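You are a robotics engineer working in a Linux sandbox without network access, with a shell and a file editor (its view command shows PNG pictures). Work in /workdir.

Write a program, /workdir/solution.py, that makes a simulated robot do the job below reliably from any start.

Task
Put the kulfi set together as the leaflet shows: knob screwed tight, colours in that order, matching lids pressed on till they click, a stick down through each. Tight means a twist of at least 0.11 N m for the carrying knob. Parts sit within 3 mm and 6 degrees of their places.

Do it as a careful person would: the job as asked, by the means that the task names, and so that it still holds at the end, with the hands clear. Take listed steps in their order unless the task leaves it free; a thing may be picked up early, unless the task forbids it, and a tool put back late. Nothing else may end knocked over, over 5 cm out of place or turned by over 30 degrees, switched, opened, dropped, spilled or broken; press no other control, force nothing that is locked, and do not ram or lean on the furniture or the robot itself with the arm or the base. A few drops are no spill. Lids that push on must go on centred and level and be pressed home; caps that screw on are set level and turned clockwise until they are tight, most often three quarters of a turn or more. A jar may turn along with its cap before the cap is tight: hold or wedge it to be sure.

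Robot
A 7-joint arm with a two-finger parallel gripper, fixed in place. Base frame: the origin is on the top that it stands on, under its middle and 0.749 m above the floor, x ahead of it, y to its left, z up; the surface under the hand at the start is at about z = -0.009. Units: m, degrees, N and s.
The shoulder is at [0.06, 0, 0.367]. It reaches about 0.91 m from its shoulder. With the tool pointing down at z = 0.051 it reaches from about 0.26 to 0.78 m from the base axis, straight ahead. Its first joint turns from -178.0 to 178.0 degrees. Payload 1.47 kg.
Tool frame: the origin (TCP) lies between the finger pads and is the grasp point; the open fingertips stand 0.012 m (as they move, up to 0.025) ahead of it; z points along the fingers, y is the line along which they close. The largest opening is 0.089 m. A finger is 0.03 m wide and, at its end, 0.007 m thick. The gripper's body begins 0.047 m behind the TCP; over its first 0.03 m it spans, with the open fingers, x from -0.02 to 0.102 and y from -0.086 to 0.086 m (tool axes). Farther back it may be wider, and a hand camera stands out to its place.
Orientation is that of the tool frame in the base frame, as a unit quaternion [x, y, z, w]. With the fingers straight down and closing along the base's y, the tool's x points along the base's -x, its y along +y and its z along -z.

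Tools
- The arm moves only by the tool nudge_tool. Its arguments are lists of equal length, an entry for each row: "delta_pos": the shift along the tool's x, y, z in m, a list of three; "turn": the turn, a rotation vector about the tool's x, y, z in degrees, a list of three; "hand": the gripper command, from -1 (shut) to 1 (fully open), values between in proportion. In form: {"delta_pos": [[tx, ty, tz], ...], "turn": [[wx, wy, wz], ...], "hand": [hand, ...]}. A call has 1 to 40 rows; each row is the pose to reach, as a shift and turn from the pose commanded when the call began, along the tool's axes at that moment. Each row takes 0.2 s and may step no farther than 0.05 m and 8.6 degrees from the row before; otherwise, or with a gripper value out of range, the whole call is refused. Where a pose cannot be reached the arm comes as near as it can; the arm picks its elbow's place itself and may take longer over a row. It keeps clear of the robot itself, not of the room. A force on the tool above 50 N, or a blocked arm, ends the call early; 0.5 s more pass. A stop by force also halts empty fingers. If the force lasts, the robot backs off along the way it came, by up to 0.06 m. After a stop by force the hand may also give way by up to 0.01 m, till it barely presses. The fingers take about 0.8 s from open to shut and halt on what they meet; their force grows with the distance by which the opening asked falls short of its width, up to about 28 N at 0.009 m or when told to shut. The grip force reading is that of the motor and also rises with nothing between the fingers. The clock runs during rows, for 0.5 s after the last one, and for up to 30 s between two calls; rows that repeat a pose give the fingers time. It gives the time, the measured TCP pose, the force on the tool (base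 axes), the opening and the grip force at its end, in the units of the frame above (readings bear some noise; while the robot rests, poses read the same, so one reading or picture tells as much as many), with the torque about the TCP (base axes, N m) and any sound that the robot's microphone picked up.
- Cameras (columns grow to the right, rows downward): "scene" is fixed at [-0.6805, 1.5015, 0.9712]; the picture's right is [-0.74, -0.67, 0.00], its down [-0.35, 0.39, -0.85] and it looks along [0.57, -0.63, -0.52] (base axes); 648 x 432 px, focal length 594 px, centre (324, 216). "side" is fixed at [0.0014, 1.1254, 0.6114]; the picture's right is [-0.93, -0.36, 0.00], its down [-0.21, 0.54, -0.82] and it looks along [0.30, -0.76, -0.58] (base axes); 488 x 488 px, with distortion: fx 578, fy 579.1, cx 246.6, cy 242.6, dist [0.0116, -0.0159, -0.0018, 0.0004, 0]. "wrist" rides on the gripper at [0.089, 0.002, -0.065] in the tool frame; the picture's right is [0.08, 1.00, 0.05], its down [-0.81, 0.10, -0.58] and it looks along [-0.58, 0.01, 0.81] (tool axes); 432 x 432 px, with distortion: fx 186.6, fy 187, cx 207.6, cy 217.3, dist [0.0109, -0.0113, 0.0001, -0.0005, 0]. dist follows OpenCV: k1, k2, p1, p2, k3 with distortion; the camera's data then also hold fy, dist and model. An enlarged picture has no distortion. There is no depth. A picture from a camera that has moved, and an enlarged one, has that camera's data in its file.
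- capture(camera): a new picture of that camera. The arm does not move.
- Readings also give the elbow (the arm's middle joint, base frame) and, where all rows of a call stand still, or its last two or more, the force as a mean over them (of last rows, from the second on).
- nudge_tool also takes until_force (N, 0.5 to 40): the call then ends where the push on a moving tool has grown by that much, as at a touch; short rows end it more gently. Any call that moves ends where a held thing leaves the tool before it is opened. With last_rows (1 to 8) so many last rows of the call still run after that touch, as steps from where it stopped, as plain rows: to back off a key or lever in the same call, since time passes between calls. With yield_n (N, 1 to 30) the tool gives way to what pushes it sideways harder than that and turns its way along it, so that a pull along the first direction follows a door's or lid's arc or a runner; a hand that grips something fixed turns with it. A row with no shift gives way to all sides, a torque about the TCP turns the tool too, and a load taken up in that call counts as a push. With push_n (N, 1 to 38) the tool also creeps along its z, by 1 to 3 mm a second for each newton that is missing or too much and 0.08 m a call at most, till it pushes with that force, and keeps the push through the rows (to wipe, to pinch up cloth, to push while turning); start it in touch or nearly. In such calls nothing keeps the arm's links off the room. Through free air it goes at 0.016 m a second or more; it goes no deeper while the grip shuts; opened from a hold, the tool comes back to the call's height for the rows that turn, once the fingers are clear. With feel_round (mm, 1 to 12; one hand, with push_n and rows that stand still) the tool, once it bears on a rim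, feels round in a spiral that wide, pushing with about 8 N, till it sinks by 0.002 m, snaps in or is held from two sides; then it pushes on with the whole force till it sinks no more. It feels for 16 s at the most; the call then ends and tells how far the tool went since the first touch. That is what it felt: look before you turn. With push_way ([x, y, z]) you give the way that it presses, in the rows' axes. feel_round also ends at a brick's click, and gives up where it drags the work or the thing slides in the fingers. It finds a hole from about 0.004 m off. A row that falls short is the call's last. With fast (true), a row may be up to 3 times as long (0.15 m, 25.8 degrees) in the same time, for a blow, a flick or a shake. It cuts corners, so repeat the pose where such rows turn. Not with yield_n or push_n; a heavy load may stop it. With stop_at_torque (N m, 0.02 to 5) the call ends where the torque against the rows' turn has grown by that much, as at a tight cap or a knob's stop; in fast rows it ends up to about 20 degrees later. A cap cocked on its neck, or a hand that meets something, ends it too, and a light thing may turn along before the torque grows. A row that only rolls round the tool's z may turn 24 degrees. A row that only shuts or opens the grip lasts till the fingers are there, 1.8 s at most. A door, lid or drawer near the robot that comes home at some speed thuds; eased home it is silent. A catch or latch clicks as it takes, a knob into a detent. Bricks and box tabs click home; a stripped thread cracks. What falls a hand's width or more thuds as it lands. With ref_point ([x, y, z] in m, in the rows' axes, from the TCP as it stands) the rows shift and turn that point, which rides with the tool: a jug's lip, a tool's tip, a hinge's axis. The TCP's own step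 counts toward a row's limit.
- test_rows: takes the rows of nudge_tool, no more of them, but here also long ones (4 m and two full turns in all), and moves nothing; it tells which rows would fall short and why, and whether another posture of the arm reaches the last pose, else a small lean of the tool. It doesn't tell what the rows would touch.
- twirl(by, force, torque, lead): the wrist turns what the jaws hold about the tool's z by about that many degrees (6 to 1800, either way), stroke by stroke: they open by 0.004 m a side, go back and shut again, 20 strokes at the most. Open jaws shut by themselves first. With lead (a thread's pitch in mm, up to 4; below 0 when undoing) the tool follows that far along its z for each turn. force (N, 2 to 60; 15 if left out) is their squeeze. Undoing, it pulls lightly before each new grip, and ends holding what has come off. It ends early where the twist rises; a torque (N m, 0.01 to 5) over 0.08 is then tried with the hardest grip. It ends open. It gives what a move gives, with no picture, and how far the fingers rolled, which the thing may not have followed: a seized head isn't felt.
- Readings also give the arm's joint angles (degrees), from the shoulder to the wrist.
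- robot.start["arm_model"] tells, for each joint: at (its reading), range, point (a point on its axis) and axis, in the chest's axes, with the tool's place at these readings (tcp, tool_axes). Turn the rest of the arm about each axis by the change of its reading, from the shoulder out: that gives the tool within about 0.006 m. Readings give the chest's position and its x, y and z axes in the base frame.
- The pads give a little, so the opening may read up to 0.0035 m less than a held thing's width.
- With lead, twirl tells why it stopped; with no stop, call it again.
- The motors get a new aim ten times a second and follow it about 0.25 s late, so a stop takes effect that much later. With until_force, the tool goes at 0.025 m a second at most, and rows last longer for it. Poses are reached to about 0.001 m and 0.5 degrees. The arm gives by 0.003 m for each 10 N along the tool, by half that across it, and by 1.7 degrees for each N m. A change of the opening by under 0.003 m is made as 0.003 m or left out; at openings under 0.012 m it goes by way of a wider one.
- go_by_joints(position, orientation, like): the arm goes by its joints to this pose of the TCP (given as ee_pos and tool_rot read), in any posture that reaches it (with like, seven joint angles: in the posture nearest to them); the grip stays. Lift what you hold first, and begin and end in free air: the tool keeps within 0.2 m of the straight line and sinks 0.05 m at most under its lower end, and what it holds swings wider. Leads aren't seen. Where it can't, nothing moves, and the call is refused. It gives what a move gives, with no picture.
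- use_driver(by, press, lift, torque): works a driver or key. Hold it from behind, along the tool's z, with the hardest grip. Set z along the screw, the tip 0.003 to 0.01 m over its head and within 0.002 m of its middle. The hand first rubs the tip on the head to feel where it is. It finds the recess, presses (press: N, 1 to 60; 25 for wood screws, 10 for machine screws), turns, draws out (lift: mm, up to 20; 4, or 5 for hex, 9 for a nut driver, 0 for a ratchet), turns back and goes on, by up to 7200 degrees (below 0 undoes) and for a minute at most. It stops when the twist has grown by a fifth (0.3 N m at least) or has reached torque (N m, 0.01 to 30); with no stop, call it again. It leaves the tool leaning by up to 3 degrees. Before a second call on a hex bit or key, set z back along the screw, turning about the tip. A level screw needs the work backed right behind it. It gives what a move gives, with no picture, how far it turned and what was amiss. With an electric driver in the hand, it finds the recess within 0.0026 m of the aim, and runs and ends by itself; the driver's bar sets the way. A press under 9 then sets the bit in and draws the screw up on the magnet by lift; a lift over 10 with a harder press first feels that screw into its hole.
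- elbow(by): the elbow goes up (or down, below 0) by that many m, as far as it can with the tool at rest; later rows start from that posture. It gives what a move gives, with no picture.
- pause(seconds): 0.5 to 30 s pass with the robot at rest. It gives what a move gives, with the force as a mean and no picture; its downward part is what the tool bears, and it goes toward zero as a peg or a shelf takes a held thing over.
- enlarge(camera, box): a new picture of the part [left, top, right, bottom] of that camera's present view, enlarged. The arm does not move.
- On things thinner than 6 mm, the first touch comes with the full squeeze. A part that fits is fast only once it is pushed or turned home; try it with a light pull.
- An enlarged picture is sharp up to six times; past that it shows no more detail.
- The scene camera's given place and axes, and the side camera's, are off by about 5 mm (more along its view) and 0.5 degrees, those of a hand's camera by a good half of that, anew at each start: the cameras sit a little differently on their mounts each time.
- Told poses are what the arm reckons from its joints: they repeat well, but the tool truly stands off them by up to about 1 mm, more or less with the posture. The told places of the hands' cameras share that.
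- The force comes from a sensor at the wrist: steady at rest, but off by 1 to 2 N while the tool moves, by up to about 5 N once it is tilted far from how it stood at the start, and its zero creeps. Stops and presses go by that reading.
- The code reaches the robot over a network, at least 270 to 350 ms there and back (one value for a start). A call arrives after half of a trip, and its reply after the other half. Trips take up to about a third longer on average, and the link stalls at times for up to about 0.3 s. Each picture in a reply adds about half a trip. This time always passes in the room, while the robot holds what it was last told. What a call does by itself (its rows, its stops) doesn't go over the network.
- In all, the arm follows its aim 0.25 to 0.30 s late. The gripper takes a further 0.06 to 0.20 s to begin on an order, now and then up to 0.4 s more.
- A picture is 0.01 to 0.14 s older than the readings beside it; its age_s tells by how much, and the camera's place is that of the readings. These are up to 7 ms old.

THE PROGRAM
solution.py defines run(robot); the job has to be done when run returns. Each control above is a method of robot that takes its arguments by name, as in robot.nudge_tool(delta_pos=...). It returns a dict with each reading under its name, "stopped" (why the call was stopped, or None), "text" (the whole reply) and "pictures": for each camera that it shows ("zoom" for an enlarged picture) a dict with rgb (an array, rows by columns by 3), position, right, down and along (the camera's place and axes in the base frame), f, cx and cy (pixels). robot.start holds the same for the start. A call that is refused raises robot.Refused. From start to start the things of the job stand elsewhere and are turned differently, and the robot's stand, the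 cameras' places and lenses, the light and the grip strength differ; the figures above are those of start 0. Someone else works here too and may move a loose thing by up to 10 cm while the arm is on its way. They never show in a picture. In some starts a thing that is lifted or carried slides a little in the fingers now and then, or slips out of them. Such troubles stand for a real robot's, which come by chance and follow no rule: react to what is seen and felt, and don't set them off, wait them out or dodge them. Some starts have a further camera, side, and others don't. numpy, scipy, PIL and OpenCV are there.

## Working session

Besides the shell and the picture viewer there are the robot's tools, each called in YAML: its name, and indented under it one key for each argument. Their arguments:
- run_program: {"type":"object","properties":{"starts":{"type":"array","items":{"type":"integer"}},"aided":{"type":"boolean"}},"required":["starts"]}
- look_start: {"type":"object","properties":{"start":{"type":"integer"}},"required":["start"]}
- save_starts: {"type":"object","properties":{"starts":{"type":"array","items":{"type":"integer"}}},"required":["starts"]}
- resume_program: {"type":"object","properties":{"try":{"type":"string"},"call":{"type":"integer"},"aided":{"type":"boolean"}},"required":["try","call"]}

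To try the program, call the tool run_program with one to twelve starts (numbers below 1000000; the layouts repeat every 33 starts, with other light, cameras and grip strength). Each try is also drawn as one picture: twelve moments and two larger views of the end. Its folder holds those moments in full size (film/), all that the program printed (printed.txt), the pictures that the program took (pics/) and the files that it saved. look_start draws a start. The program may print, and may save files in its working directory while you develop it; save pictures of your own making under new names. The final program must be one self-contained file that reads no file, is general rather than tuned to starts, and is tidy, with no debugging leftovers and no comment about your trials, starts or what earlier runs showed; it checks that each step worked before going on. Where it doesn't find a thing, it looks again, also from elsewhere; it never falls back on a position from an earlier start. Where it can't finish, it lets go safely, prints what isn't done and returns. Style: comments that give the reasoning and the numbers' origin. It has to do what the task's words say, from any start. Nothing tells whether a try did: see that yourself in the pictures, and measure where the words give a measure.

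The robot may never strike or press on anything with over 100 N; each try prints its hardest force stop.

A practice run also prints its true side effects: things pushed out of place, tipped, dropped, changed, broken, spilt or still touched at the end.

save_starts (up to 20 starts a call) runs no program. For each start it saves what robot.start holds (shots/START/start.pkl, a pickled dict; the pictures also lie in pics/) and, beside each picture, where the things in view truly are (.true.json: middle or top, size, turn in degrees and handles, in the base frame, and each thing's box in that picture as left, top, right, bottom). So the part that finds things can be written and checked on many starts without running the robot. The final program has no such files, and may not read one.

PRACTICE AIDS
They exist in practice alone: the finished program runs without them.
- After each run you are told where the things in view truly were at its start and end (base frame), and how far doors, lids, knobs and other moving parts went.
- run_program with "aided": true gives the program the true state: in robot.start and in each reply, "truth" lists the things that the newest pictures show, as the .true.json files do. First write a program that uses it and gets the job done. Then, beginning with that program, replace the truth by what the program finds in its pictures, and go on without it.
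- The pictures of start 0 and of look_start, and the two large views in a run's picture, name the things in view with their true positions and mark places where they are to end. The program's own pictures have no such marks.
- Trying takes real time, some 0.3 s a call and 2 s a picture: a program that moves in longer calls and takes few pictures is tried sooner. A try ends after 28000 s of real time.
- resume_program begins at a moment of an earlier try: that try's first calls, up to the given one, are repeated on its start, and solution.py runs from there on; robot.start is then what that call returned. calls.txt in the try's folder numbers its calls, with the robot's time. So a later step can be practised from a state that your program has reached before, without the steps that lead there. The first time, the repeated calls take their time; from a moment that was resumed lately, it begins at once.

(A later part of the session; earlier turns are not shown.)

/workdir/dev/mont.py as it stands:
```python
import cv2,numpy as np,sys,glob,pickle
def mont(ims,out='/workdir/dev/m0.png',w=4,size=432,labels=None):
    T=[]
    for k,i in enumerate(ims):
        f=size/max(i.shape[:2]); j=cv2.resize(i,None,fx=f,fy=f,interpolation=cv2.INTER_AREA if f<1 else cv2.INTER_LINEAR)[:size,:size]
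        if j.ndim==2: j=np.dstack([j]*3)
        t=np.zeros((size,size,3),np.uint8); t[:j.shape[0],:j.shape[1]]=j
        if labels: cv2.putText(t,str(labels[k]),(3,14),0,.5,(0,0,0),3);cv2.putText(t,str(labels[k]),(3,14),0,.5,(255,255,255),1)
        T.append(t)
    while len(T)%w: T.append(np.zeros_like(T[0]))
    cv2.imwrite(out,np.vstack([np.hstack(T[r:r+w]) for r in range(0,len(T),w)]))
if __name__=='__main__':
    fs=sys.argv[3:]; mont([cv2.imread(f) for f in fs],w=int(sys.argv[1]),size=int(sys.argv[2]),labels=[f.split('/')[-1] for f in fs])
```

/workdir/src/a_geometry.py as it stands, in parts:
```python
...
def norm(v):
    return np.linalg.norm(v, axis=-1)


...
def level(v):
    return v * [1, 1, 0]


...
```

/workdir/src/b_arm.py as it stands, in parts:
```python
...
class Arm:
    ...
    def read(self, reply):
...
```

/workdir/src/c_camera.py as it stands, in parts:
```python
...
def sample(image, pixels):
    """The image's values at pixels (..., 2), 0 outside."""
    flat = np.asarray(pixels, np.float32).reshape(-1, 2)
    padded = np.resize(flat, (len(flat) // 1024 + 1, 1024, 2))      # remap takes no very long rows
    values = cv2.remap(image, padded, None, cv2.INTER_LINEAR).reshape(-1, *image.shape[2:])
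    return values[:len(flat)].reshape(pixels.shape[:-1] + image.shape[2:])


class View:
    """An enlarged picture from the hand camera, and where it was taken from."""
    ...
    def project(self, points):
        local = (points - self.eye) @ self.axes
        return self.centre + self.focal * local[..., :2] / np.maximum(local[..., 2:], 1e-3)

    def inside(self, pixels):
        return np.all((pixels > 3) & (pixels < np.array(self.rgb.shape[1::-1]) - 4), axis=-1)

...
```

run_program:
  starts: [33,36,40,45,48,52,53,61]
  aided: true

```text
start 33: the program ran to its end; ended at 82 s after 63 calls; force stops 0; side effects: none; picture: runs/019_start33/film.png
truly, at the start (base frame, m): kulfi stand middle [0.291, 0.36, 0.053], turned -104.0 degrees; yellow kulfi mould middle [0.271, 0.562, 0.044], turned -42.0 degrees; bamboo stick middle [0.398, 0.609, 0.074], turned -94.0 degrees; pink kulfi mould middle [0.271, 0.652, 0.044], turned -85.0 degrees; bamboo stick middle [0.365, 0.608, 0.074], turned -88.0 degrees; green kulfi mould middle [0.044, 0.678, 0.04], turned 31.0 degrees; bamboo stick middle [0.397, 0.654, 0.074], turned -69.0 degrees; yellow kulfi mould middle [0.164, 0.546, 0.044], turned 150.0 degrees; bamboo stick middle [0.358, 0.655, 0.074], turned -142.0 degrees; pink kulfi mould middle [0.264, 0.741, 0.044], turned 170.0 degrees; bamboo stick middle [0.395, 0.696, 0.074], turned -109.0 degrees; green kulfi mould middle [0.206, 0.684, 0.044], turned 68.0 degrees; bamboo stick middle [0.361, 0.697, 0.074], turned -88.0 degrees; carrying knob middle [0.351, 0.184, 0.013], turned 124.0 degrees; yellow mould lid middle [0.383, 0.037, 0.006], turned -131.0 degrees; pink mould lid middle [0.306, 0.1, 0.006], turned 155.0 degrees
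truly, at the end (base frame, m): kulfi stand middle [0.291, 0.36, 0.053], turned -104.0 degrees; yellow kulfi mould middle [0.271, 0.562, 0.044], turned -42.0 degrees; bamboo stick middle [0.398, 0.609, 0.074], turned -94.0 degrees; pink kulfi mould middle [0.271, 0.652, 0.044], turned -85.0 degrees; bamboo stick middle [0.365, 0.608, 0.074], turned -88.0 degrees; green kulfi mould middle [0.044, 0.678, 0.04], turned 31.0 degrees; bamboo stick middle [0.397, 0.654, 0.074], turned -69.0 degrees; yellow kulfi mould middle [0.164, 0.546, 0.044], turned 150.0 degrees; bamboo stick middle [0.358, 0.655, 0.074], turned -142.0 degrees; pink kulfi mould middle [0.264, 0.741, 0.044], turned 170.0 degrees; bamboo stick middle [0.395, 0.696, 0.074], turned -109.0 degrees; green kulfi mould middle [0.206, 0.684, 0.044], turned 68.0 degrees; bamboo stick middle [0.361, 0.697, 0.074], turned -88.0 degrees; carrying knob middle [0.351, 0.184, 0.013], turned 124.0 degrees; yellow mould lid middle [0.383, 0.037, 0.006], turned -131.0 degrees; pink mould lid middle [0.306, 0.1, 0.006], turned 155.0 degrees
the arm would not go there: it found no way there; nothing moved [-102.  -28.  -39.  122.    3.   73. -100.]
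no posture [0.235 0.263 0.204]
56.71061301231384

start 36: the program ran to its end; ended at 83 s after 63 calls; force stops 0; side effects: none; picture: runs/019_start36/film.png
truly, at the start (base frame, m): kulfi stand middle [0.26, -0.414, 0.051], turned 152.0 degrees; yellow kulfi mould middle [0.423, -0.438, 0.043], turned 35.0 degrees; bamboo stick middle [0.449, -0.528, 0.072], turned 168.0 degrees; pink kulfi mould middle [0.439, -0.333, 0.043], turned -88.0 degrees; bamboo stick middle [0.455, -0.495, 0.072], turned 168.0 degrees; green kulfi mould middle [0.678, -0.328, 0.039], turned 104.0 degrees; bamboo stick middle [0.492, -0.537, 0.072], turned 168.0 degrees; yellow kulfi mould middle [0.593, -0.364, 0.043], turned 5.0 degrees; bamboo stick middle [0.499, -0.504, 0.072], turned 168.0 degrees; pink kulfi mould middle [0.591, -0.438, 0.043], turned 51.0 degrees; bamboo stick middle [0.535, -0.546, 0.072], turned 168.0 degrees; green kulfi mould middle [0.484, -0.439, 0.043], turned -9.0 degrees; bamboo stick middle [0.542, -0.513, 0.072], turned 168.0 degrees; carrying knob middle [-0.079, -0.314, 0.012], turned 36.0 degrees; yellow mould lid middle [0.06, -0.439, 0.006], turned -157.0 degrees; pink mould lid middle [0.109, -0.292, 0.006], turned 102.0 degrees
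truly, at the end (base frame, m): kulfi stand middle [0.26, -0.414, 0.051], turned 152.0 degrees; yellow kulfi mould middle [0.423, -0.438, 0.043], turned 35.0 degrees; bamboo stick middle [0.449, -0.528, 0.072], turned 168.0 degrees; pink kulfi mould middle [0.439, -0.333, 0.043], turned -88.0 degrees; bamboo stick middle [0.455, -0.495, 0.072], turned 168.0 degrees; green kulfi mould middle [0.678, -0.328, 0.039], turned 104.0 degrees; bamboo stick middle [0.492, -0.537, 0.072], turned 168.0 degrees; yellow kulfi mould middle [0.593, -0.364, 0.043], turned 5.0 degrees; bamboo stick middle [0.499, -0.504, 0.072], turned 168.0 degrees; pink kulfi mould middle [0.591, -0.438, 0.043], turned 51.0 degrees; bamboo stick middle [0.535, -0.546, 0.072], turned 168.0 degrees; green kulfi mould middle [0.484, -0.439, 0.043], turned -9.0 degrees; bamboo stick middle [0.542, -0.513, 0.072], turned 168.0 degrees; carrying knob middle [-0.079, -0.314, 0.012], turned 36.0 degrees; yellow mould lid middle [0.06, -0.439, 0.006], turned -157.0 degrees; pink mould lid middle [0.109, -0.292, 0.006], turned 102.0 degrees
no posture [ 0.203 -0.311  0.202]
57.61698508262634

start 40: the program ran to its end; ended at 79 s after 63 calls; force stops 0; side effects: none; picture: runs/019_start40/film.png
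truly, at the start (base frame, m): kulfi stand middle [0.179, 0.237, 0.057], turned -58.0 degrees; green kulfi mould middle [-0.166, 0.49, 0.044], turned -51.0 degrees; bamboo stick middle [0.139, 0.478, 0.077], turned -70.0 degrees; yellow kulfi mould middle [0.034, 0.453, 0.048], turned -76.0 degrees; bamboo stick middle [0.108, 0.464, 0.077], turned -62.0 degrees; pink kulfi mould middle [0.074, 0.383, 0.048], turned -118.0 degrees; bamboo stick middle [0.121, 0.521, 0.077], turned -35.0 degrees; green kulfi mould middle [0.003, 0.509, 0.048], turned -134.0 degrees; bamboo stick middle [0.088, 0.503, 0.077], turned -62.0 degrees; yellow kulfi mould middle [0.026, 0.326, 0.048], turned 166.0 degrees; bamboo stick middle [0.099, 0.557, 0.077], turned -30.0 degrees; pink kulfi mould middle [-0.127, 0.382, 0.044], turned 177.0 degrees; bamboo stick middle [0.07, 0.546, 0.077], turned -131.0 degrees; carrying knob middle [0.403, 0.147, 0.017], turned -109.0 degrees; green mould lid middle [0.478, -0.007, 0.011], turned 112.0 degrees; yellow mould lid middle [0.388, -0.001, 0.011], turned -134.0 degrees
truly, at the end (base frame, m): kulfi stand middle [0.179, 0.237, 0.057], turned -58.0 degrees; green kulfi mould middle [-0.166, 0.49, 0.044], turned -51.0 degrees; bamboo stick middle [0.139, 0.478, 0.077], turned -70.0 degrees; yellow kulfi mould middle [0.034, 0.453, 0.048], turned -76.0 degrees; bamboo stick middle [0.108, 0.464, 0.077], turned -62.0 degrees; pink kulfi mould middle [0.074, 0.383, 0.048], turned -118.0 degrees; bamboo stick middle [0.121, 0.521, 0.077], turned -35.0 degrees; green kulfi mould middle [0.003, 0.509, 0.048], turned -134.0 degrees; bamboo stick middle [0.088, 0.503, 0.077], turned -62.0 degrees; yellow kulfi mould middle [0.026, 0.326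, 0.048], turned 166.0 degrees; bamboo stick middle [0.099, 0.557, 0.077], turned -30.0 degrees; pink kulfi mould middle [-0.127, 0.382, 0.044], turned 177.0 degrees; bamboo stick middle [0.07, 0.546, 0.077], turned -131.0 degrees; carrying knob middle [0.403, 0.147, 0.017], turned -109.0 degrees; green mould lid middle [0.478, -0.007, 0.011], turned 112.0 degrees; yellow mould lid middle [0.388, -0.001, 0.011], turned -134.0 degrees
no posture [0.131 0.131 0.198]
58.36928939819336

start 45: the program ran to its end; ended at 77 s after 60 calls; force stops 0; side effects: none; picture: runs/019_start45/film.png
truly, at the start (base frame, m): kulfi stand middle [0.298, -0.367, 0.059], turned 135.0 degrees; green kulfi mould middle [0.741, -0.239, 0.046], turned 7.0 degrees; bamboo stick middle [0.599, -0.5, 0.08], turned -14.0 degrees; yellow kulfi mould middle [0.477, -0.378, 0.05], turned 168.0 degrees; bamboo stick middle [0.596, -0.529, 0.08], turned -6.0 degrees; pink kulfi mould middle [0.515, -0.294, 0.05], turned 112.0 degrees; bamboo stick middle [0.556, -0.49, 0.08], turned -6.0 degrees; green kulfi mould middle [0.643, -0.344, 0.05], turned 115.0 degrees; bamboo stick middle [0.552, -0.524, 0.08], turned -6.0 degrees; yellow kulfi mould middle [0.629, -0.433, 0.05], turned -108.0 degrees; bamboo stick middle [0.512, -0.486, 0.08], turned -6.0 degrees; pink kulfi mould middle [0.581, -0.385, 0.05], turned -162.0 degrees; bamboo stick middle [0.508, -0.519, 0.08], turned -6.0 degrees; carrying knob middle [-0.087, -0.27, 0.019], turned 138.0 degrees; green mould lid middle [-0.079, -0.175, 0.013], turned -39.0 degrees; yellow mould lid middle [-0.062, -0.343, 0.013], turned -163.0 degrees
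truly, at the end (base frame, m): kulfi stand middle [0.298, -0.367, 0.059], turned 135.0 degrees; green kulfi mould middle [0.741, -0.239, 0.046], turned 7.0 degrees; bamboo stick middle [0.599, -0.5, 0.08], turned -14.0 degrees; yellow kulfi mould middle [0.477, -0.378, 0.05], turned 168.0 degrees; bamboo stick middle [0.596, -0.529, 0.08], turned -6.0 degrees; pink kulfi mould middle [0.515, -0.294, 0.05], turned 112.0 degrees; bamboo stick middle [0.556, -0.49, 0.08], turned -6.0 degrees; green kulfi mould middle [0.643, -0.344, 0.05], turned 115.0 degrees; bamboo stick middle [0.552, -0.524, 0.08], turned -6.0 degrees; yellow kulfi mould middle [0.629, -0.433, 0.05], turned -108.0 degrees; bamboo stick middle [0.512, -0.486, 0.08], turned -6.0 degrees; pink kulfi mould middle [0.581, -0.385, 0.05], turned -162.0 degrees; bamboo stick middle [0.508, -0.519, 0.08], turned -6.0 degrees; carrying knob middle [-0.087, -0.27, 0.019], turned 138.0 degrees; green mould lid middle [-0.079, -0.175, 0.013], turned -39.0 degrees; yellow mould lid middle [-0.062, -0.343, 0.013], turned -163.0 degrees
the arm would not go there: it found no way there; nothing moved [-101.  -29.  -39.  123.    1.   73. -100.]
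no posture [ 0.235 -0.269  0.199]
53.493730783462524

start 48: the program ran to its end; ended at 74 s after 57 calls; force stops 0; side effects: none; picture: runs/019_start48/film.png
truly, at the start (base frame, m): kulfi stand middle [0.281, 0.042, 0.054], turned -118.0 degrees; green kulfi mould middle [0.399, 0.351, 0.045], turned 127.0 degrees; bamboo stick middle [0.44, 0.222, 0.075], turned -117.0 degrees; pink kulfi mould middle [0.276, 0.331, 0.045], turned 0.0 degrees; bamboo stick middle [0.409, 0.238, 0.075], turned -117.0 degrees; yellow kulfi mould middle [0.354, 0.277, 0.045], turned -39.0 degrees; bamboo stick middle [0.461, 0.264, 0.075], turned -117.0 degrees; green kulfi mould middle [0.362, 0.191, 0.045], turned -6.0 degrees; bamboo stick middle [0.432, 0.275, 0.075], turned -157.0 degrees; pink kulfi mould middle [0.237, 0.431, 0.041], turned -3.0 degrees; bamboo stick middle [0.482, 0.305, 0.075], turned -124.0 degrees; yellow kulfi mould middle [0.272, 0.226, 0.045], turned -146.0 degrees; bamboo stick middle [0.456, 0.321, 0.075], turned -63.0 degrees; carrying knob middle [0.305, -0.329, 0.013], turned -159.0 degrees; green mould lid middle [0.162, -0.163, 0.007], turned 154.0 degrees; pink mould lid middle [0.211, -0.277, 0.007], turned -99.0 degrees
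truly, at the end (base frame, m): kulfi stand middle [0.281, 0.042, 0.054], turned -118.0 degrees; green kulfi mould middle [0.399, 0.351, 0.045], turned 127.0 degrees; bamboo stick middle [0.44, 0.222, 0.075], turned -117.0 degrees; pink kulfi mould middle [0.276, 0.331, 0.045], turned 0.0 degrees; bamboo stick middle [0.409, 0.238, 0.075], turned -117.0 degrees; yellow kulfi mould middle [0.354, 0.277, 0.045], turned -39.0 degrees; bamboo stick middle [0.461, 0.264, 0.075], turned -117.0 degrees; green kulfi mould middle [0.362, 0.191, 0.045], turned -6.0 degrees; bamboo stick middle [0.432, 0.275, 0.075], turned -157.0 degrees; pink kulfi mould middle [0.237, 0.431, 0.041], turned -3.0 degrees; bamboo stick middle [0.482, 0.305, 0.075], turned -124.0 degrees; yellow kulfi mould middle [0.272, 0.226, 0.045], turned -146.0 degrees; bamboo stick middle [0.456, 0.321, 0.075], turned -63.0 degrees; carrying knob middle [0.305, -0.329, 0.013], turned -159.0 degrees; green mould lid middle [0.162, -0.163, 0.007], turned 154.0 degrees; pink mould lid middle [0.211, -0.277, 0.007], turned -99.0 degrees
the arm would not go there: it found no way there; nothing moved [-101.  -28.  -40.  122.    2.   74. -100.]
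no posture [0.166 0.016 0.204]
no posture [0.316 0.175 0.302]
53.71811103820801

start 52: the program ran to its end; ended at 77 s after 60 calls; force stops 0; side effects: none; picture: runs/019_start52/film.png
truly, at the start (base frame, m): kulfi stand middle [0.285, 0.168, 0.059], turned -100.0 degrees; green kulfi mould middle [0.267, 0.429, 0.051], turned -90.0 degrees; bamboo stick middle [0.404, 0.382, 0.08], turned -38.0 degrees; yellow kulfi mould middle [0.183, 0.368, 0.051], turned -8.0 degrees; bamboo stick middle [0.373, 0.372, 0.08], turned -40.0 degrees; pink kulfi mould middle [0.271, 0.339, 0.051], turned 12.0 degrees; bamboo stick middle [0.39, 0.424, 0.08], turned -74.0 degrees; green kulfi mould middle [0.299, 0.519, 0.051], turned 21.0 degrees; bamboo stick middle [0.363, 0.415, 0.08], turned -59.0 degrees; yellow kulfi mould middle [0.188, 0.528, 0.051], turned -152.0 degrees; bamboo stick middle [0.382, 0.466, 0.08], turned -63.0 degrees; pink kulfi mould middle [0.047, 0.424, 0.047], turned -67.0 degrees; bamboo stick middle [0.348, 0.456, 0.08], turned -37.0 degrees; carrying knob middle [0.15, -0.098, 0.021], turned -121.0 degrees; green mould lid middle [0.264, -0.103, 0.015], turned -52.0 degrees; yellow mould lid middle [0.177, -0.022, 0.015], turned -10.0 degrees
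truly, at the end (base frame, m): kulfi stand middle [0.285, 0.168, 0.059], turned -100.0 degrees; green kulfi mould middle [0.267, 0.429, 0.051], turned -90.0 degrees; bamboo stick middle [0.404, 0.382, 0.08], turned -38.0 degrees; yellow kulfi mould middle [0.183, 0.368, 0.051], turned -8.0 degrees; bamboo stick middle [0.373, 0.372, 0.08], turned -40.0 degrees; pink kulfi mould middle [0.271, 0.339, 0.051], turned 12.0 degrees; bamboo stick middle [0.39, 0.424, 0.08], turned -74.0 degrees; green kulfi mould middle [0.299, 0.519, 0.051], turned 21.0 degrees; bamboo stick middle [0.363, 0.415, 0.08], turned -59.0 degrees; yellow kulfi mould middle [0.188, 0.528, 0.051], turned -152.0 degrees; bamboo stick middle [0.382, 0.466, 0.08], turned -63.0 degrees; pink kulfi mould middle [0.047, 0.424, 0.047], turned -67.0 degrees; bamboo stick middle [0.348, 0.456, 0.08], turned -37.0 degrees; carrying knob middle [0.15, -0.098, 0.021], turned -121.0 degrees; green mould lid middle [0.264, -0.103, 0.015], turned -52.0 degrees; yellow mould lid middle [0.177, -0.022, 0.015], turned -10.0 degrees
the arm would not go there: it found no way there; nothing moved [-102.  -28.  -39.  122.    2.   73. -100.]
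no posture [0.194 0.098 0.204]
54.599154233932495

start 53: the program ran to its end; ended at 65 s after 54 calls; force stops 0; side effects: none; picture: runs/019_start53/film.png
truly, at the start (base frame, m): kulfi stand middle [0.248, 0.107, 0.064], turned -84.0 degrees; pink kulfi mould middle [0.252, 0.265, 0.053], turned 133.0 degrees; bamboo stick middle [0.334, 0.34, 0.086], turned -61.0 degrees; green kulfi mould middle [0.133, 0.259, 0.053], turned -47.0 degrees; bamboo stick middle [0.296, 0.333, 0.086], turned -77.0 degrees; yellow kulfi mould middle [0.187, 0.35, 0.053], turned -52.0 degrees; bamboo stick middle [0.321, 0.39, 0.086], turned -77.0 degrees; pink kulfi mould middle [0.019, 0.363, 0.05], turned -49.0 degrees; bamboo stick middle [0.29, 0.379, 0.086], turned -89.0 degrees; green kulfi mould middle [0.181, 0.444, 0.053], turned -112.0 degrees; bamboo stick middle [0.314, 0.437, 0.086], turned -40.0 degrees; yellow kulfi mould middle [0.095, 0.414, 0.053], turned 128.0 degrees; bamboo stick middle [0.278, 0.428, 0.086], turned -78.0 degrees; carrying knob middle [0.28, -0.069, 0.02], turned -48.0 degrees; pink mould lid middle [0.38, -0.15, 0.013], turned 150.0 degrees; green mould lid middle [0.209, -0.116, 0.013], turned 1.0 degrees
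truly, at the end (base frame, m): kulfi stand middle [0.248, 0.107, 0.064], turned -84.0 degrees; pink kulfi mould middle [0.252, 0.265, 0.053], turned 133.0 degrees; bamboo stick middle [0.334, 0.34, 0.086], turned -61.0 degrees; green kulfi mould middle [0.133, 0.259, 0.053], turned -47.0 degrees; bamboo stick middle [0.296, 0.333, 0.086], turned -77.0 degrees; yellow kulfi mould middle [0.187, 0.35, 0.053], turned -52.0 degrees; bamboo stick middle [0.321, 0.39, 0.086], turned -77.0 degrees; pink kulfi mould middle [0.019, 0.363, 0.05], turned -49.0 degrees; bamboo stick middle [0.29, 0.379, 0.086], turned -89.0 degrees; green kulfi mould middle [0.181, 0.444, 0.053], turned -112.0 degrees; bamboo stick middle [0.314, 0.437, 0.086], turned -40.0 degrees; yellow kulfi mould middle [0.095, 0.414, 0.053], turned 128.0 degrees; bamboo stick middle [0.278, 0.428, 0.086], turned -78.0 degrees; carrying knob middle [0.28, -0.069, 0.02], turned -48.0 degrees; pink mould lid middle [0.38, -0.15, 0.013], turned 150.0 degrees; green mould lid middle [0.209, -0.116, 0.013], turned 1.0 degrees
the arm would not go there: it found no way there; nothing moved [-101.  -28.  -40.  122.    2.   73. -100.]
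no posture [0.147 0.047 0.202]
the arm would not go there: it found no way there; nothing moved [ -12.  -59.   44.  172.   41.   65. -110.]
no posture [0.221 0.247 0.311]
48.30117869377136

start 61: the program ran to its end; ended at 76 s after 58 calls; force stops 0; side effects: none; picture: runs/019_start61/film.png
truly, at the start (base frame, m): kulfi stand middle [0.269, 0.196, 0.055], turned -94.0 degrees; pink kulfi mould middle [0.114, 0.38, 0.047], turned 79.0 degrees; bamboo stick middle [0.32, 0.531, 0.075], turned 65.0 degrees; green kulfi mould middle [0.039, 0.48, 0.043], turned -179.0 degrees; bamboo stick middle [0.353, 0.535, 0.075], turned 96.0 degrees; yellow kulfi mould middle [0.253, 0.476, 0.047], turned 178.0 degrees; bamboo stick middle [0.322, 0.49, 0.075], turned 93.0 degrees; pink kulfi mould middle [0.155, 0.47, 0.047], turned 77.0 degrees; bamboo stick middle [0.358, 0.494, 0.075], turned 96.0 degrees; green kulfi mould middle [0.246, 0.55, 0.047], turned -162.0 degrees; bamboo stick middle [0.327, 0.449, 0.075], turned 107.0 degrees; yellow kulfi mould middle [0.254, 0.393, 0.047], turned -144.0 degrees; bamboo stick middle [0.362, 0.452, 0.075], turned 96.0 degrees; carrying knob middle [0.355, -0.127, 0.019], turned 147.0 degrees; pink mould lid middle [0.174, -0.068, 0.013], turned 1.0 degrees; green mould lid middle [0.177, -0.006, 0.013], turned -20.0 degrees
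truly, at the end (base frame, m): kulfi stand middle [0.269, 0.196, 0.055], turned -94.0 degrees; pink kulfi mould middle [0.114, 0.38, 0.047], turned 79.0 degrees; bamboo stick middle [0.32, 0.531, 0.075], turned 65.0 degrees; green kulfi mould middle [0.039, 0.48, 0.043], turned -179.0 degrees; bamboo stick middle [0.353, 0.535, 0.075], turned 96.0 degrees; yellow kulfi mould middle [0.253, 0.476, 0.047], turned 178.0 degrees; bamboo stick middle [0.322, 0.49, 0.075], turned 93.0 degrees; pink kulfi mould middle [0.155, 0.47, 0.047], turned 77.0 degrees; bamboo stick middle [0.358, 0.494, 0.075], turned 96.0 degrees; green kulfi mould middle [0.246, 0.55, 0.047], turned -162.0 degrees; bamboo stick middle [0.327, 0.449, 0.075], turned 107.0 degrees; yellow kulfi mould middle [0.254, 0.393, 0.047], turned -144.0 degrees; bamboo stick middle [0.362, 0.452, 0.075], turned 96.0 degrees; carrying knob middle [0.355, -0.127, 0.019], turned 147.0 degrees; pink mould lid middle [0.174, -0.068, 0.013], turned 1.0 degrees; green mould lid middle [0.177, -0.006, 0.013], turned -20.0 degrees
the arm would not go there: it found no way there; nothing moved [-104.  -29.  -37.  123.    2.   74. -100.]
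no posture [0.184 0.122 0.207]
53.182899713516235
```

```bash
cd /workdir && cat > dev/ld.py <<'E'
import pickle,sys,numpy as np,cv2,time,glob
sys.path.insert(0,'/workdir/dev')
from mont import mont
np.set_printoptions(precision=4,suppress=True,linewidth=200)
def src(*names):
    return '\n\n'.join(open(f).read() for f in sorted(glob.glob('/workdir/src/*.py')) if not names or f.split('/')[-1][0] in names[0])
def data(k,run='019'): return pickle.load(open(f'/workdir/runs/{run}_start{k}/data.pkl','rb'))
KS=[33,36,40,45,48,52,53,61]
E
python3 - <<'E'
import sys; sys.path.insert(0,'dev')
from ld import *
D=data(33)
print([ (t,p['rgb'].shape[:2],round(p['f'])) for t,p in D['views']])
print(D['truth'][0]); print({t['name'] for t in D['truth']})
mont([p['rgb'][...,::-1] for t,p in D['views']],w=6,size=320,labels=[f'{i}{t}' for i,(t,p) in enumerate(D['views'])])
E
```

```text
[('sweep', (432, 432), 389), ('sweep', (432, 432), 411), ('sweep', (432, 432), 388), ('sweep', (432, 432), 412), ('sweep', (432, 432), 390), ('sweep', (432, 432), 413), ('sweep', (432, 432), 389), ('sweep', (432, 432), 411), ('sweep', (432, 432), 388), ('sweep', (432, 432), 413), ('sweep', (432, 432), 389), ('sweep', (432, 432), 413), ('sweep', (432, 432), 390), ('sweep', (432, 432), 412), ('sweep', (432, 432), 389), ('sweep', (432, 432), 413), ('sweep', (432, 432), 389), ('sweep', (432, 432), 413), ('sweep', (432, 432), 389), ('sweep', (432, 432), 411), ('stand', (432, 432), 671), ('stand', (432, 432), 464), ('stand', (432, 432), 558), ('stand', (432, 432), 465), ('stand', (432, 432), 670), ('block', (432, 432), 739), ('block', (432, 432), 738), ('block', (432, 432), 822)]
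{'name': 'kulfi stand', 'centre': [0.291, 0.36, 0.053], 'size': [0.18, 0.18, 0.124], 'yaw': -104.0, 'tilt': 0, 'foot_top_z': [-0.009, 0.115]}
{'carrying knob', 'yellow kulfi mould', 'kulfi stand', 'pink kulfi mould', 'green kulfi mould', 'yellow mould lid', 'bamboo stick', 'pink mould lid'}
```

View /workdir/dev/m0.png

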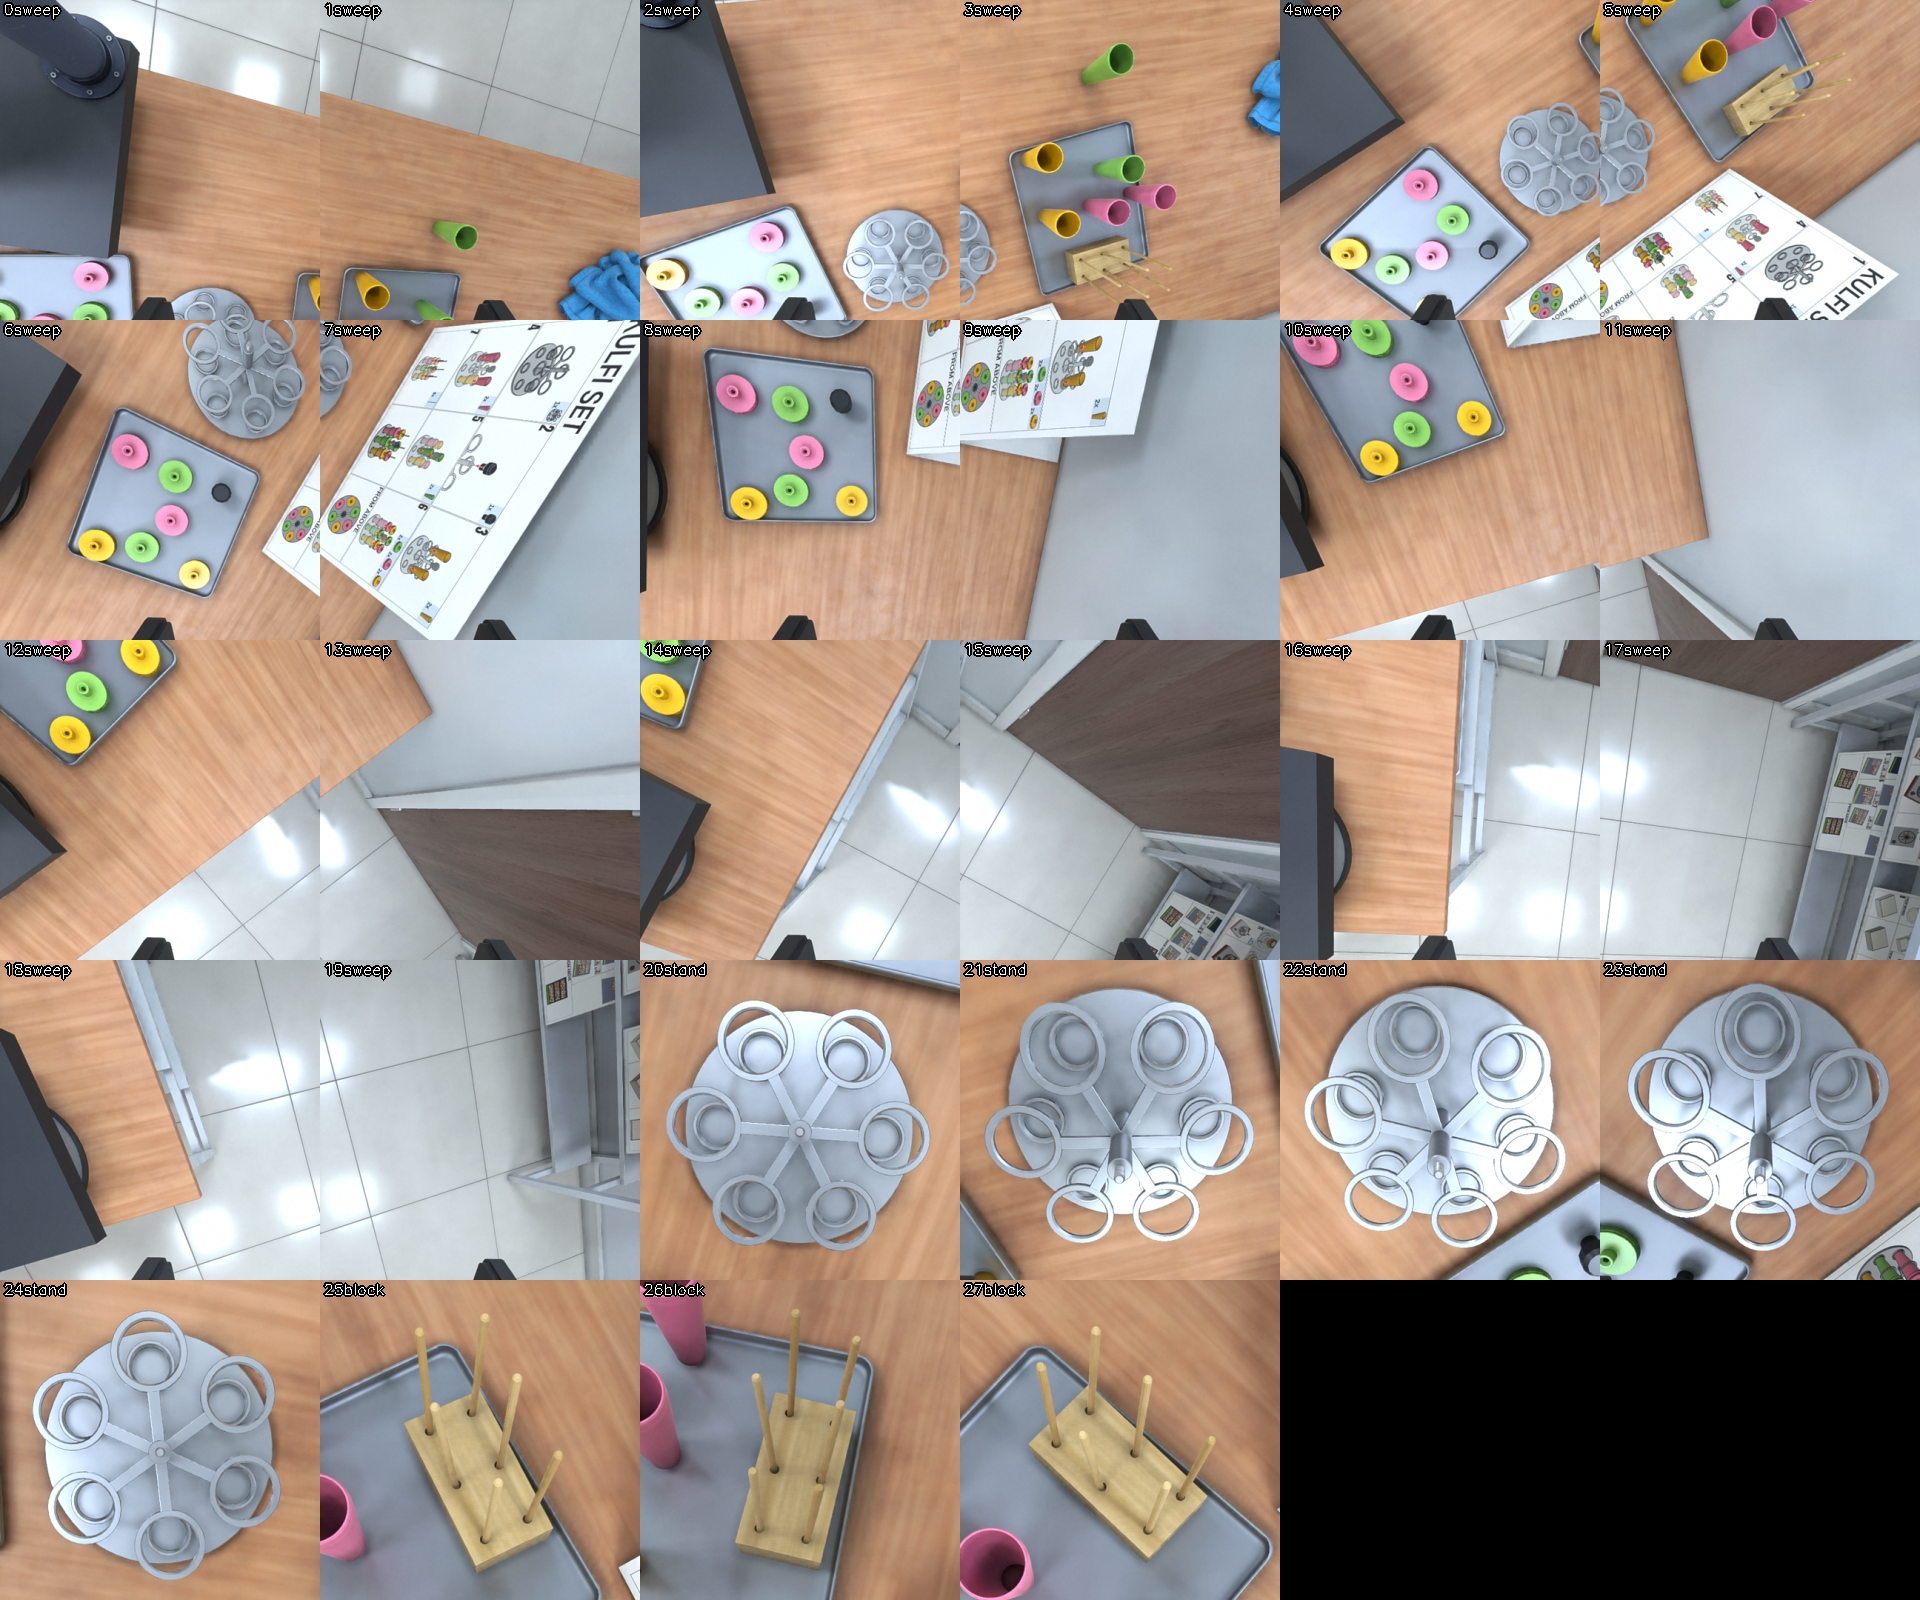

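```bash
cd /workdir && python3 - <<'E'
import sys; sys.path.insert(0,'dev')
from ld import *
exec(src('abc'))
ims=[];L=[]
for k in KS:
    D=data(k); V=[View(p,np.zeros(6)) for t,p in D['views'] if t=='sweep']
    S=np.array(D['truth'][0]['centre']); 
    g=np.stack(np.meshgrid(S[0]+np.arange(.55,-.55,-.002),S[1]+np.arange(.55,-.55,-.002),[0.],indexing='ij'),-1)[:,:,0]
    best=np.full(g.shape[:2],9.);im=np.zeros(g.shape,np.uint8)
    for v in V:
        px=v.project(g); d=norm(level(g-v.eye))+9*~v.inside(px)+(px[...,1]>395)
        m=d<best; im[m]=sample(v.rgb,px)[m]; best[m]=d[m]
    ims.append(im[...,::-1]); L.append(k)
mont(ims,w=4,size=480,labels=L)
E
```

```text
(no output)
```

View /workdir/dev/m0.png

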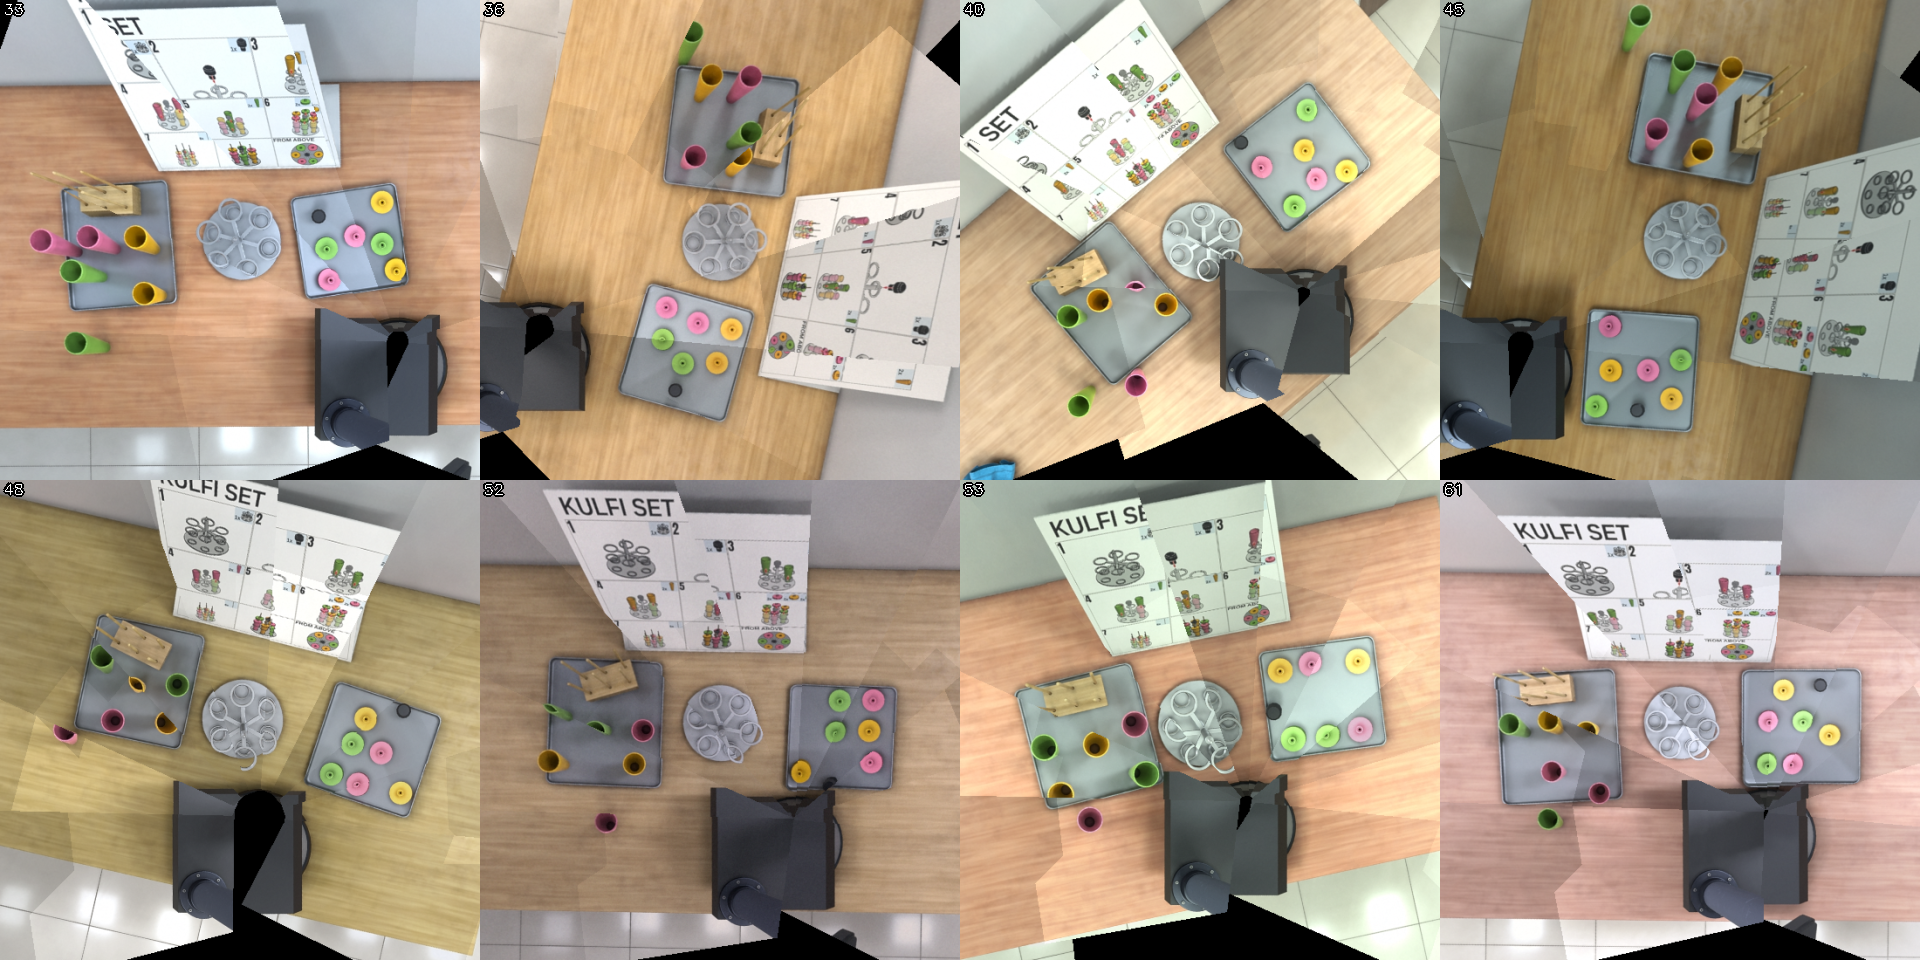

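```bash
cd /workdir && cat dev/pk.py dev/fit2.py && python3 - <<'E'
import sys; sys.path.insert(0,'dev')
from ld import *
ims=[];L=[]
for r in ['005_start1','007_start1','009_start8','011_start8','015_start8']:
    P=pickle.load(open(f'runs/{r}/pics.pkl','rb'))
    print(r,[(i,p['tag']) for i,p in enumerate(P)], [k for k in P[0] if k!='rgb'])
    for i,p in enumerate(P):
        if p['cam']=='wrist' and p['tag']!='stand': ims.append(p['rgb'][...,::-1]); L.append(f'{r[:3]}:{i}{p["tag"]}')
print(len(ims))
mont(ims[:48],w=8,size=240,labels=L)
E
```

```text
import pickle,sys
sys.path.insert(0,'/workdir/dev')
from mont import mont
P=pickle.load(open(sys.argv[1]+'/pics.pkl','rb'))
H=[p for p in P if len(sys.argv)<5 or any(k in p['tag'] for k in sys.argv[4:])]
mont([p['rgb'][...,::-1] for p in H],w=int(sys.argv[2]),size=int(sys.argv[3]),labels=[p['tag'] for p in H])
from fit1 import *
par=pickle.load(open('par.pkl','rb'))
def stand2(q,eye):
    L=[]
    for k in range(6):
        a=np.radians(q['yaw']+60*k); c=np.array([q['x']+q['R']*np.cos(a),q['y']+q['R']*np.sin(a),q['z']+q['zt']])
        L+=[rim(c,q['ro'],eye,-1),rim(c,q['ri'],eye,-1),rim(c-[0,0,q['th']],q['ri2'],eye,-1),rim(c-[0,0,q['ch']],q['ri2'],eye,1)]
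    L+=[rim([q['x'],q['y'],q['z']+q['zb']],q['rb'],eye,0,120)]
    return cat(L)
V=[p for p in P+P2 if p['tag']=='stand' and p['cam']=='wrist']
H=['h0','h1','h2','h3','h4','h5']
par.update(th=4,ch=1.5,ri=21.2,zt=66)
par=fit(V,stand2,par,['x','y','yaw','R','zb','ro','ri','ri2','th','ch','rb']+H,[3,2,2,1.5,1.5,1.5,1])
he=np.array([par[h] for h in H]); print(he)
pickle.dump(par,open('par2.pkl','wb'))
for p in V:
    q=fit([p],stand2,par,['x','y','z','yaw'],[2,1.5,1])
def prof(V,cs,rs,zs):
    out=np.zeros((len(zs),len(rs)))
    a=np.arange(64)*np.pi/32; d=np.stack([np.cos(a),np.sin(a),0*a],1); T=np.cross(d,[0,0,1])
    for p in V:
        g=cv2.GaussianBlur(p['rgb'].astype(np.float32),(0,0),.7); gx=cv2.Sobel(g,-1,1,0,ksize=1); gy=cv2.Sobel(g,-1,0,1,ksize=1)
        for c in cs:
          for i,z in enumerate(zs):
            X=(np.array(c)+[0,0,z]+rs[:,None,None]*d)/1000; uv=proj(p,X,he); t=proj(p,X+T*1e-4,he)-uv; t/=np.linalg.norm(t,axis=-1,keepdims=True); uv=uv.astype(np.float32)
            G=cv2.remap(gx,uv[...,0],uv[...,1],1)*t[...,1:]-cv2.remap(gy,uv[...,0],uv[...,1],1)*t[...,:1]
            out[i]+=np.sqrt(np.linalg.norm(G,axis=-1)).mean(1)
    out/=len(V)*len(cs)
    from scipy.ndimage import maximum_filter
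    pk=np.argwhere((out==maximum_filter(out,7))); pk=sorted(pk,key=lambda k:-out[tuple(k)])[:9]
    print([(round(float(rs[j]),1),round(float(zs[i]),1),round(float(out[i,j]),2)) for i,j in pk])
    return (255*((out-out.min())/np.ptp(out))**2).astype(np.uint8)[::-1]
cs=[[par['x']+par['R']*np.cos(a),par['y']+par['R']*np.sin(a),par['z']] for a in np.radians(par['yaw']+60*np.arange(6))]
ims=[prof(V,cs,np.arange(16,28,.1),np.arange(58,70,.1)),prof(V,cs,np.arange(8,22,.1),np.arange(4,20,.1))]
ims+=[prof([p for p in P2 if p['tag']=='stud'],[[par['x'],par['y'],par['z']]],np.arange(.5,12,.1),np.arange(108,128,.1))]
def one(r,z,side=0): return lambda q,eye: rim([q['x'],q['y'],q['z']+q['zz']],q['r'],eye,side,96)
for name,r,z in [('lid',25.3,11),('kulfi mould',20.5,98),('knob',15.7,31)]:
    W=[p for p in P2 if p['tag']==name and p['cam']=='wrist']; t=[t for t in W[0]['truth'] if name in t['name']][-1]
    q=dict(par,x=t['centre'][0]*1000,y=t['centre'][1]*1000,z=par['z']+4,r=r,zz=z)
    q=fit(W,one(r,z,-1),q,['x','y'],[20,14,10])
    q=fit(W,one(r,z,-1),q,['x','y','r','zz'],[8,5,3,2,2])
    ims+=[prof(W,[[q['x'],q['y'],q['z']]],np.arange(1,28,.15),np.arange(-2,40,.15) if z<50 else np.arange(75,102,.15))]
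mont(ims,w=3,size=450)
mont([p['rgb'][...,::-1] for p in P2 if p['cam']!='wrist'],'m1.png',w=4,size=480)
005_start1 [(0, 'stand'), (1, 'stand'), (2, 'stand'), (3, 'stand'), (4, 'stand'), (5, 'stand'), (6, 'stand'), (7, 'knob'), (8, 'knob'), (9, 'knob'), (10, 'lid'), (11, 'lid'), (12, 'lid'), (13, 'kulfi mould'), (14, 'kulfi mould'), (15, 'kulfi mould'), (16, 'hand'), (17, 'hand'), (18, 'fingers'), (19, 'hand'), (20, 'hand'), (21, 'fingers'), (22, 'hand'), (23, 'hand'), (24, 'fingers'), (25, 'hand'), (26, 'hand'), (27, 'fingers'), (28, 'hand'), (29, 'hand'), (30, 'fingers'), (31, 'hand'), (32, 'hand'), (33, 'fingers')] ['position', 'right', 'down', 'along', 'f', 'cx', 'cy', 'age_s', 'tag', 'p', 'R', 'truth', 'cam']
007_start1 [(0, 'stand'), (1, 'stud'), (2, 'stand'), (3, 'stud'), (4, 'stand'), (5, 'stud'), (6, 'stud'), (7, 'stand'), (8, 'stud'), (9, 'stand'), (10, 'stud'), (11, 'stand'), (12, 'stud'), (13, 'stand'), (14, 'stud'), (15, 'stud'), (16, 'stand'), (17, 'stud'), (18, 'knob'), (19, 'knob'), (20, 'knob'), (21, 'knob'), (22, 'lid'), (23, 'lid'), (24, 'lid'), (25, 'lid'), (26, 'kulfi mould'), (27, 'kulfi mould'), (28, 'kulfi mould'), (29, 'kulfi mould'), (30, 'knob'), (31, 'knob'), (32, 'lid'), (33, 'lid'), (34, 'kulfi mould'), (35, 'kulfi mould'), (36, 'stand'), (37, 'stand'), (38, 'sticks'), (39, 'sticks'), (40, 'sticks'), (41, 'sticks'), (42, 'sticks')] ['position', 'right', 'down', 'along', 'f', 'cx', 'cy', 'age_s', 'tag', 'p', 'R', 'truth', 'cam']
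009_start8 [(0, 'knob'), (1, 'knob held'), (2, 'knob held'), (3, 'knob over'), (4, 'knob over'), (5, 'knob on'), (6, 'knob tight')] ['position', 'right', 'down', 'along', 'f', 'cx', 'cy', 'age_s', 'tag', 'p', 'R', 'truth', 'cam']
011_start8 [(0, 'mould'), (1, 'mould held'), (2, 'mould over'), (3, 'mould in'), (4, 'mould in'), (5, 'lid'), (6, 'lid held'), (7, 'lid over'), (8, 'lid over'), (9, 'lid touch'), (10, 'lid pressed'), (11, 'lid on'), (12, 'stick'), (13, 'stick')] ['position', 'right', 'down', 'along', 'f', 'cx', 'cy', 'age_s', 'tag', 'p', 'R', 'truth', 'cam']
015_start8 [(0, 'lid over'), (1, 'lid over'), (2, 'lid over'), (3, 'lid touch'), (4, 'lid pressed'), (5, 'lid on'), (6, 'stick held'), (7, 'stick over'), (8, 'stick over'), (9, 'stick over')] ['position', 'right', 'down', 'along', 'f', 'cx', 'cy', 'age_s', 'tag', 'p', 'R', 'truth', 'cam']
62
```

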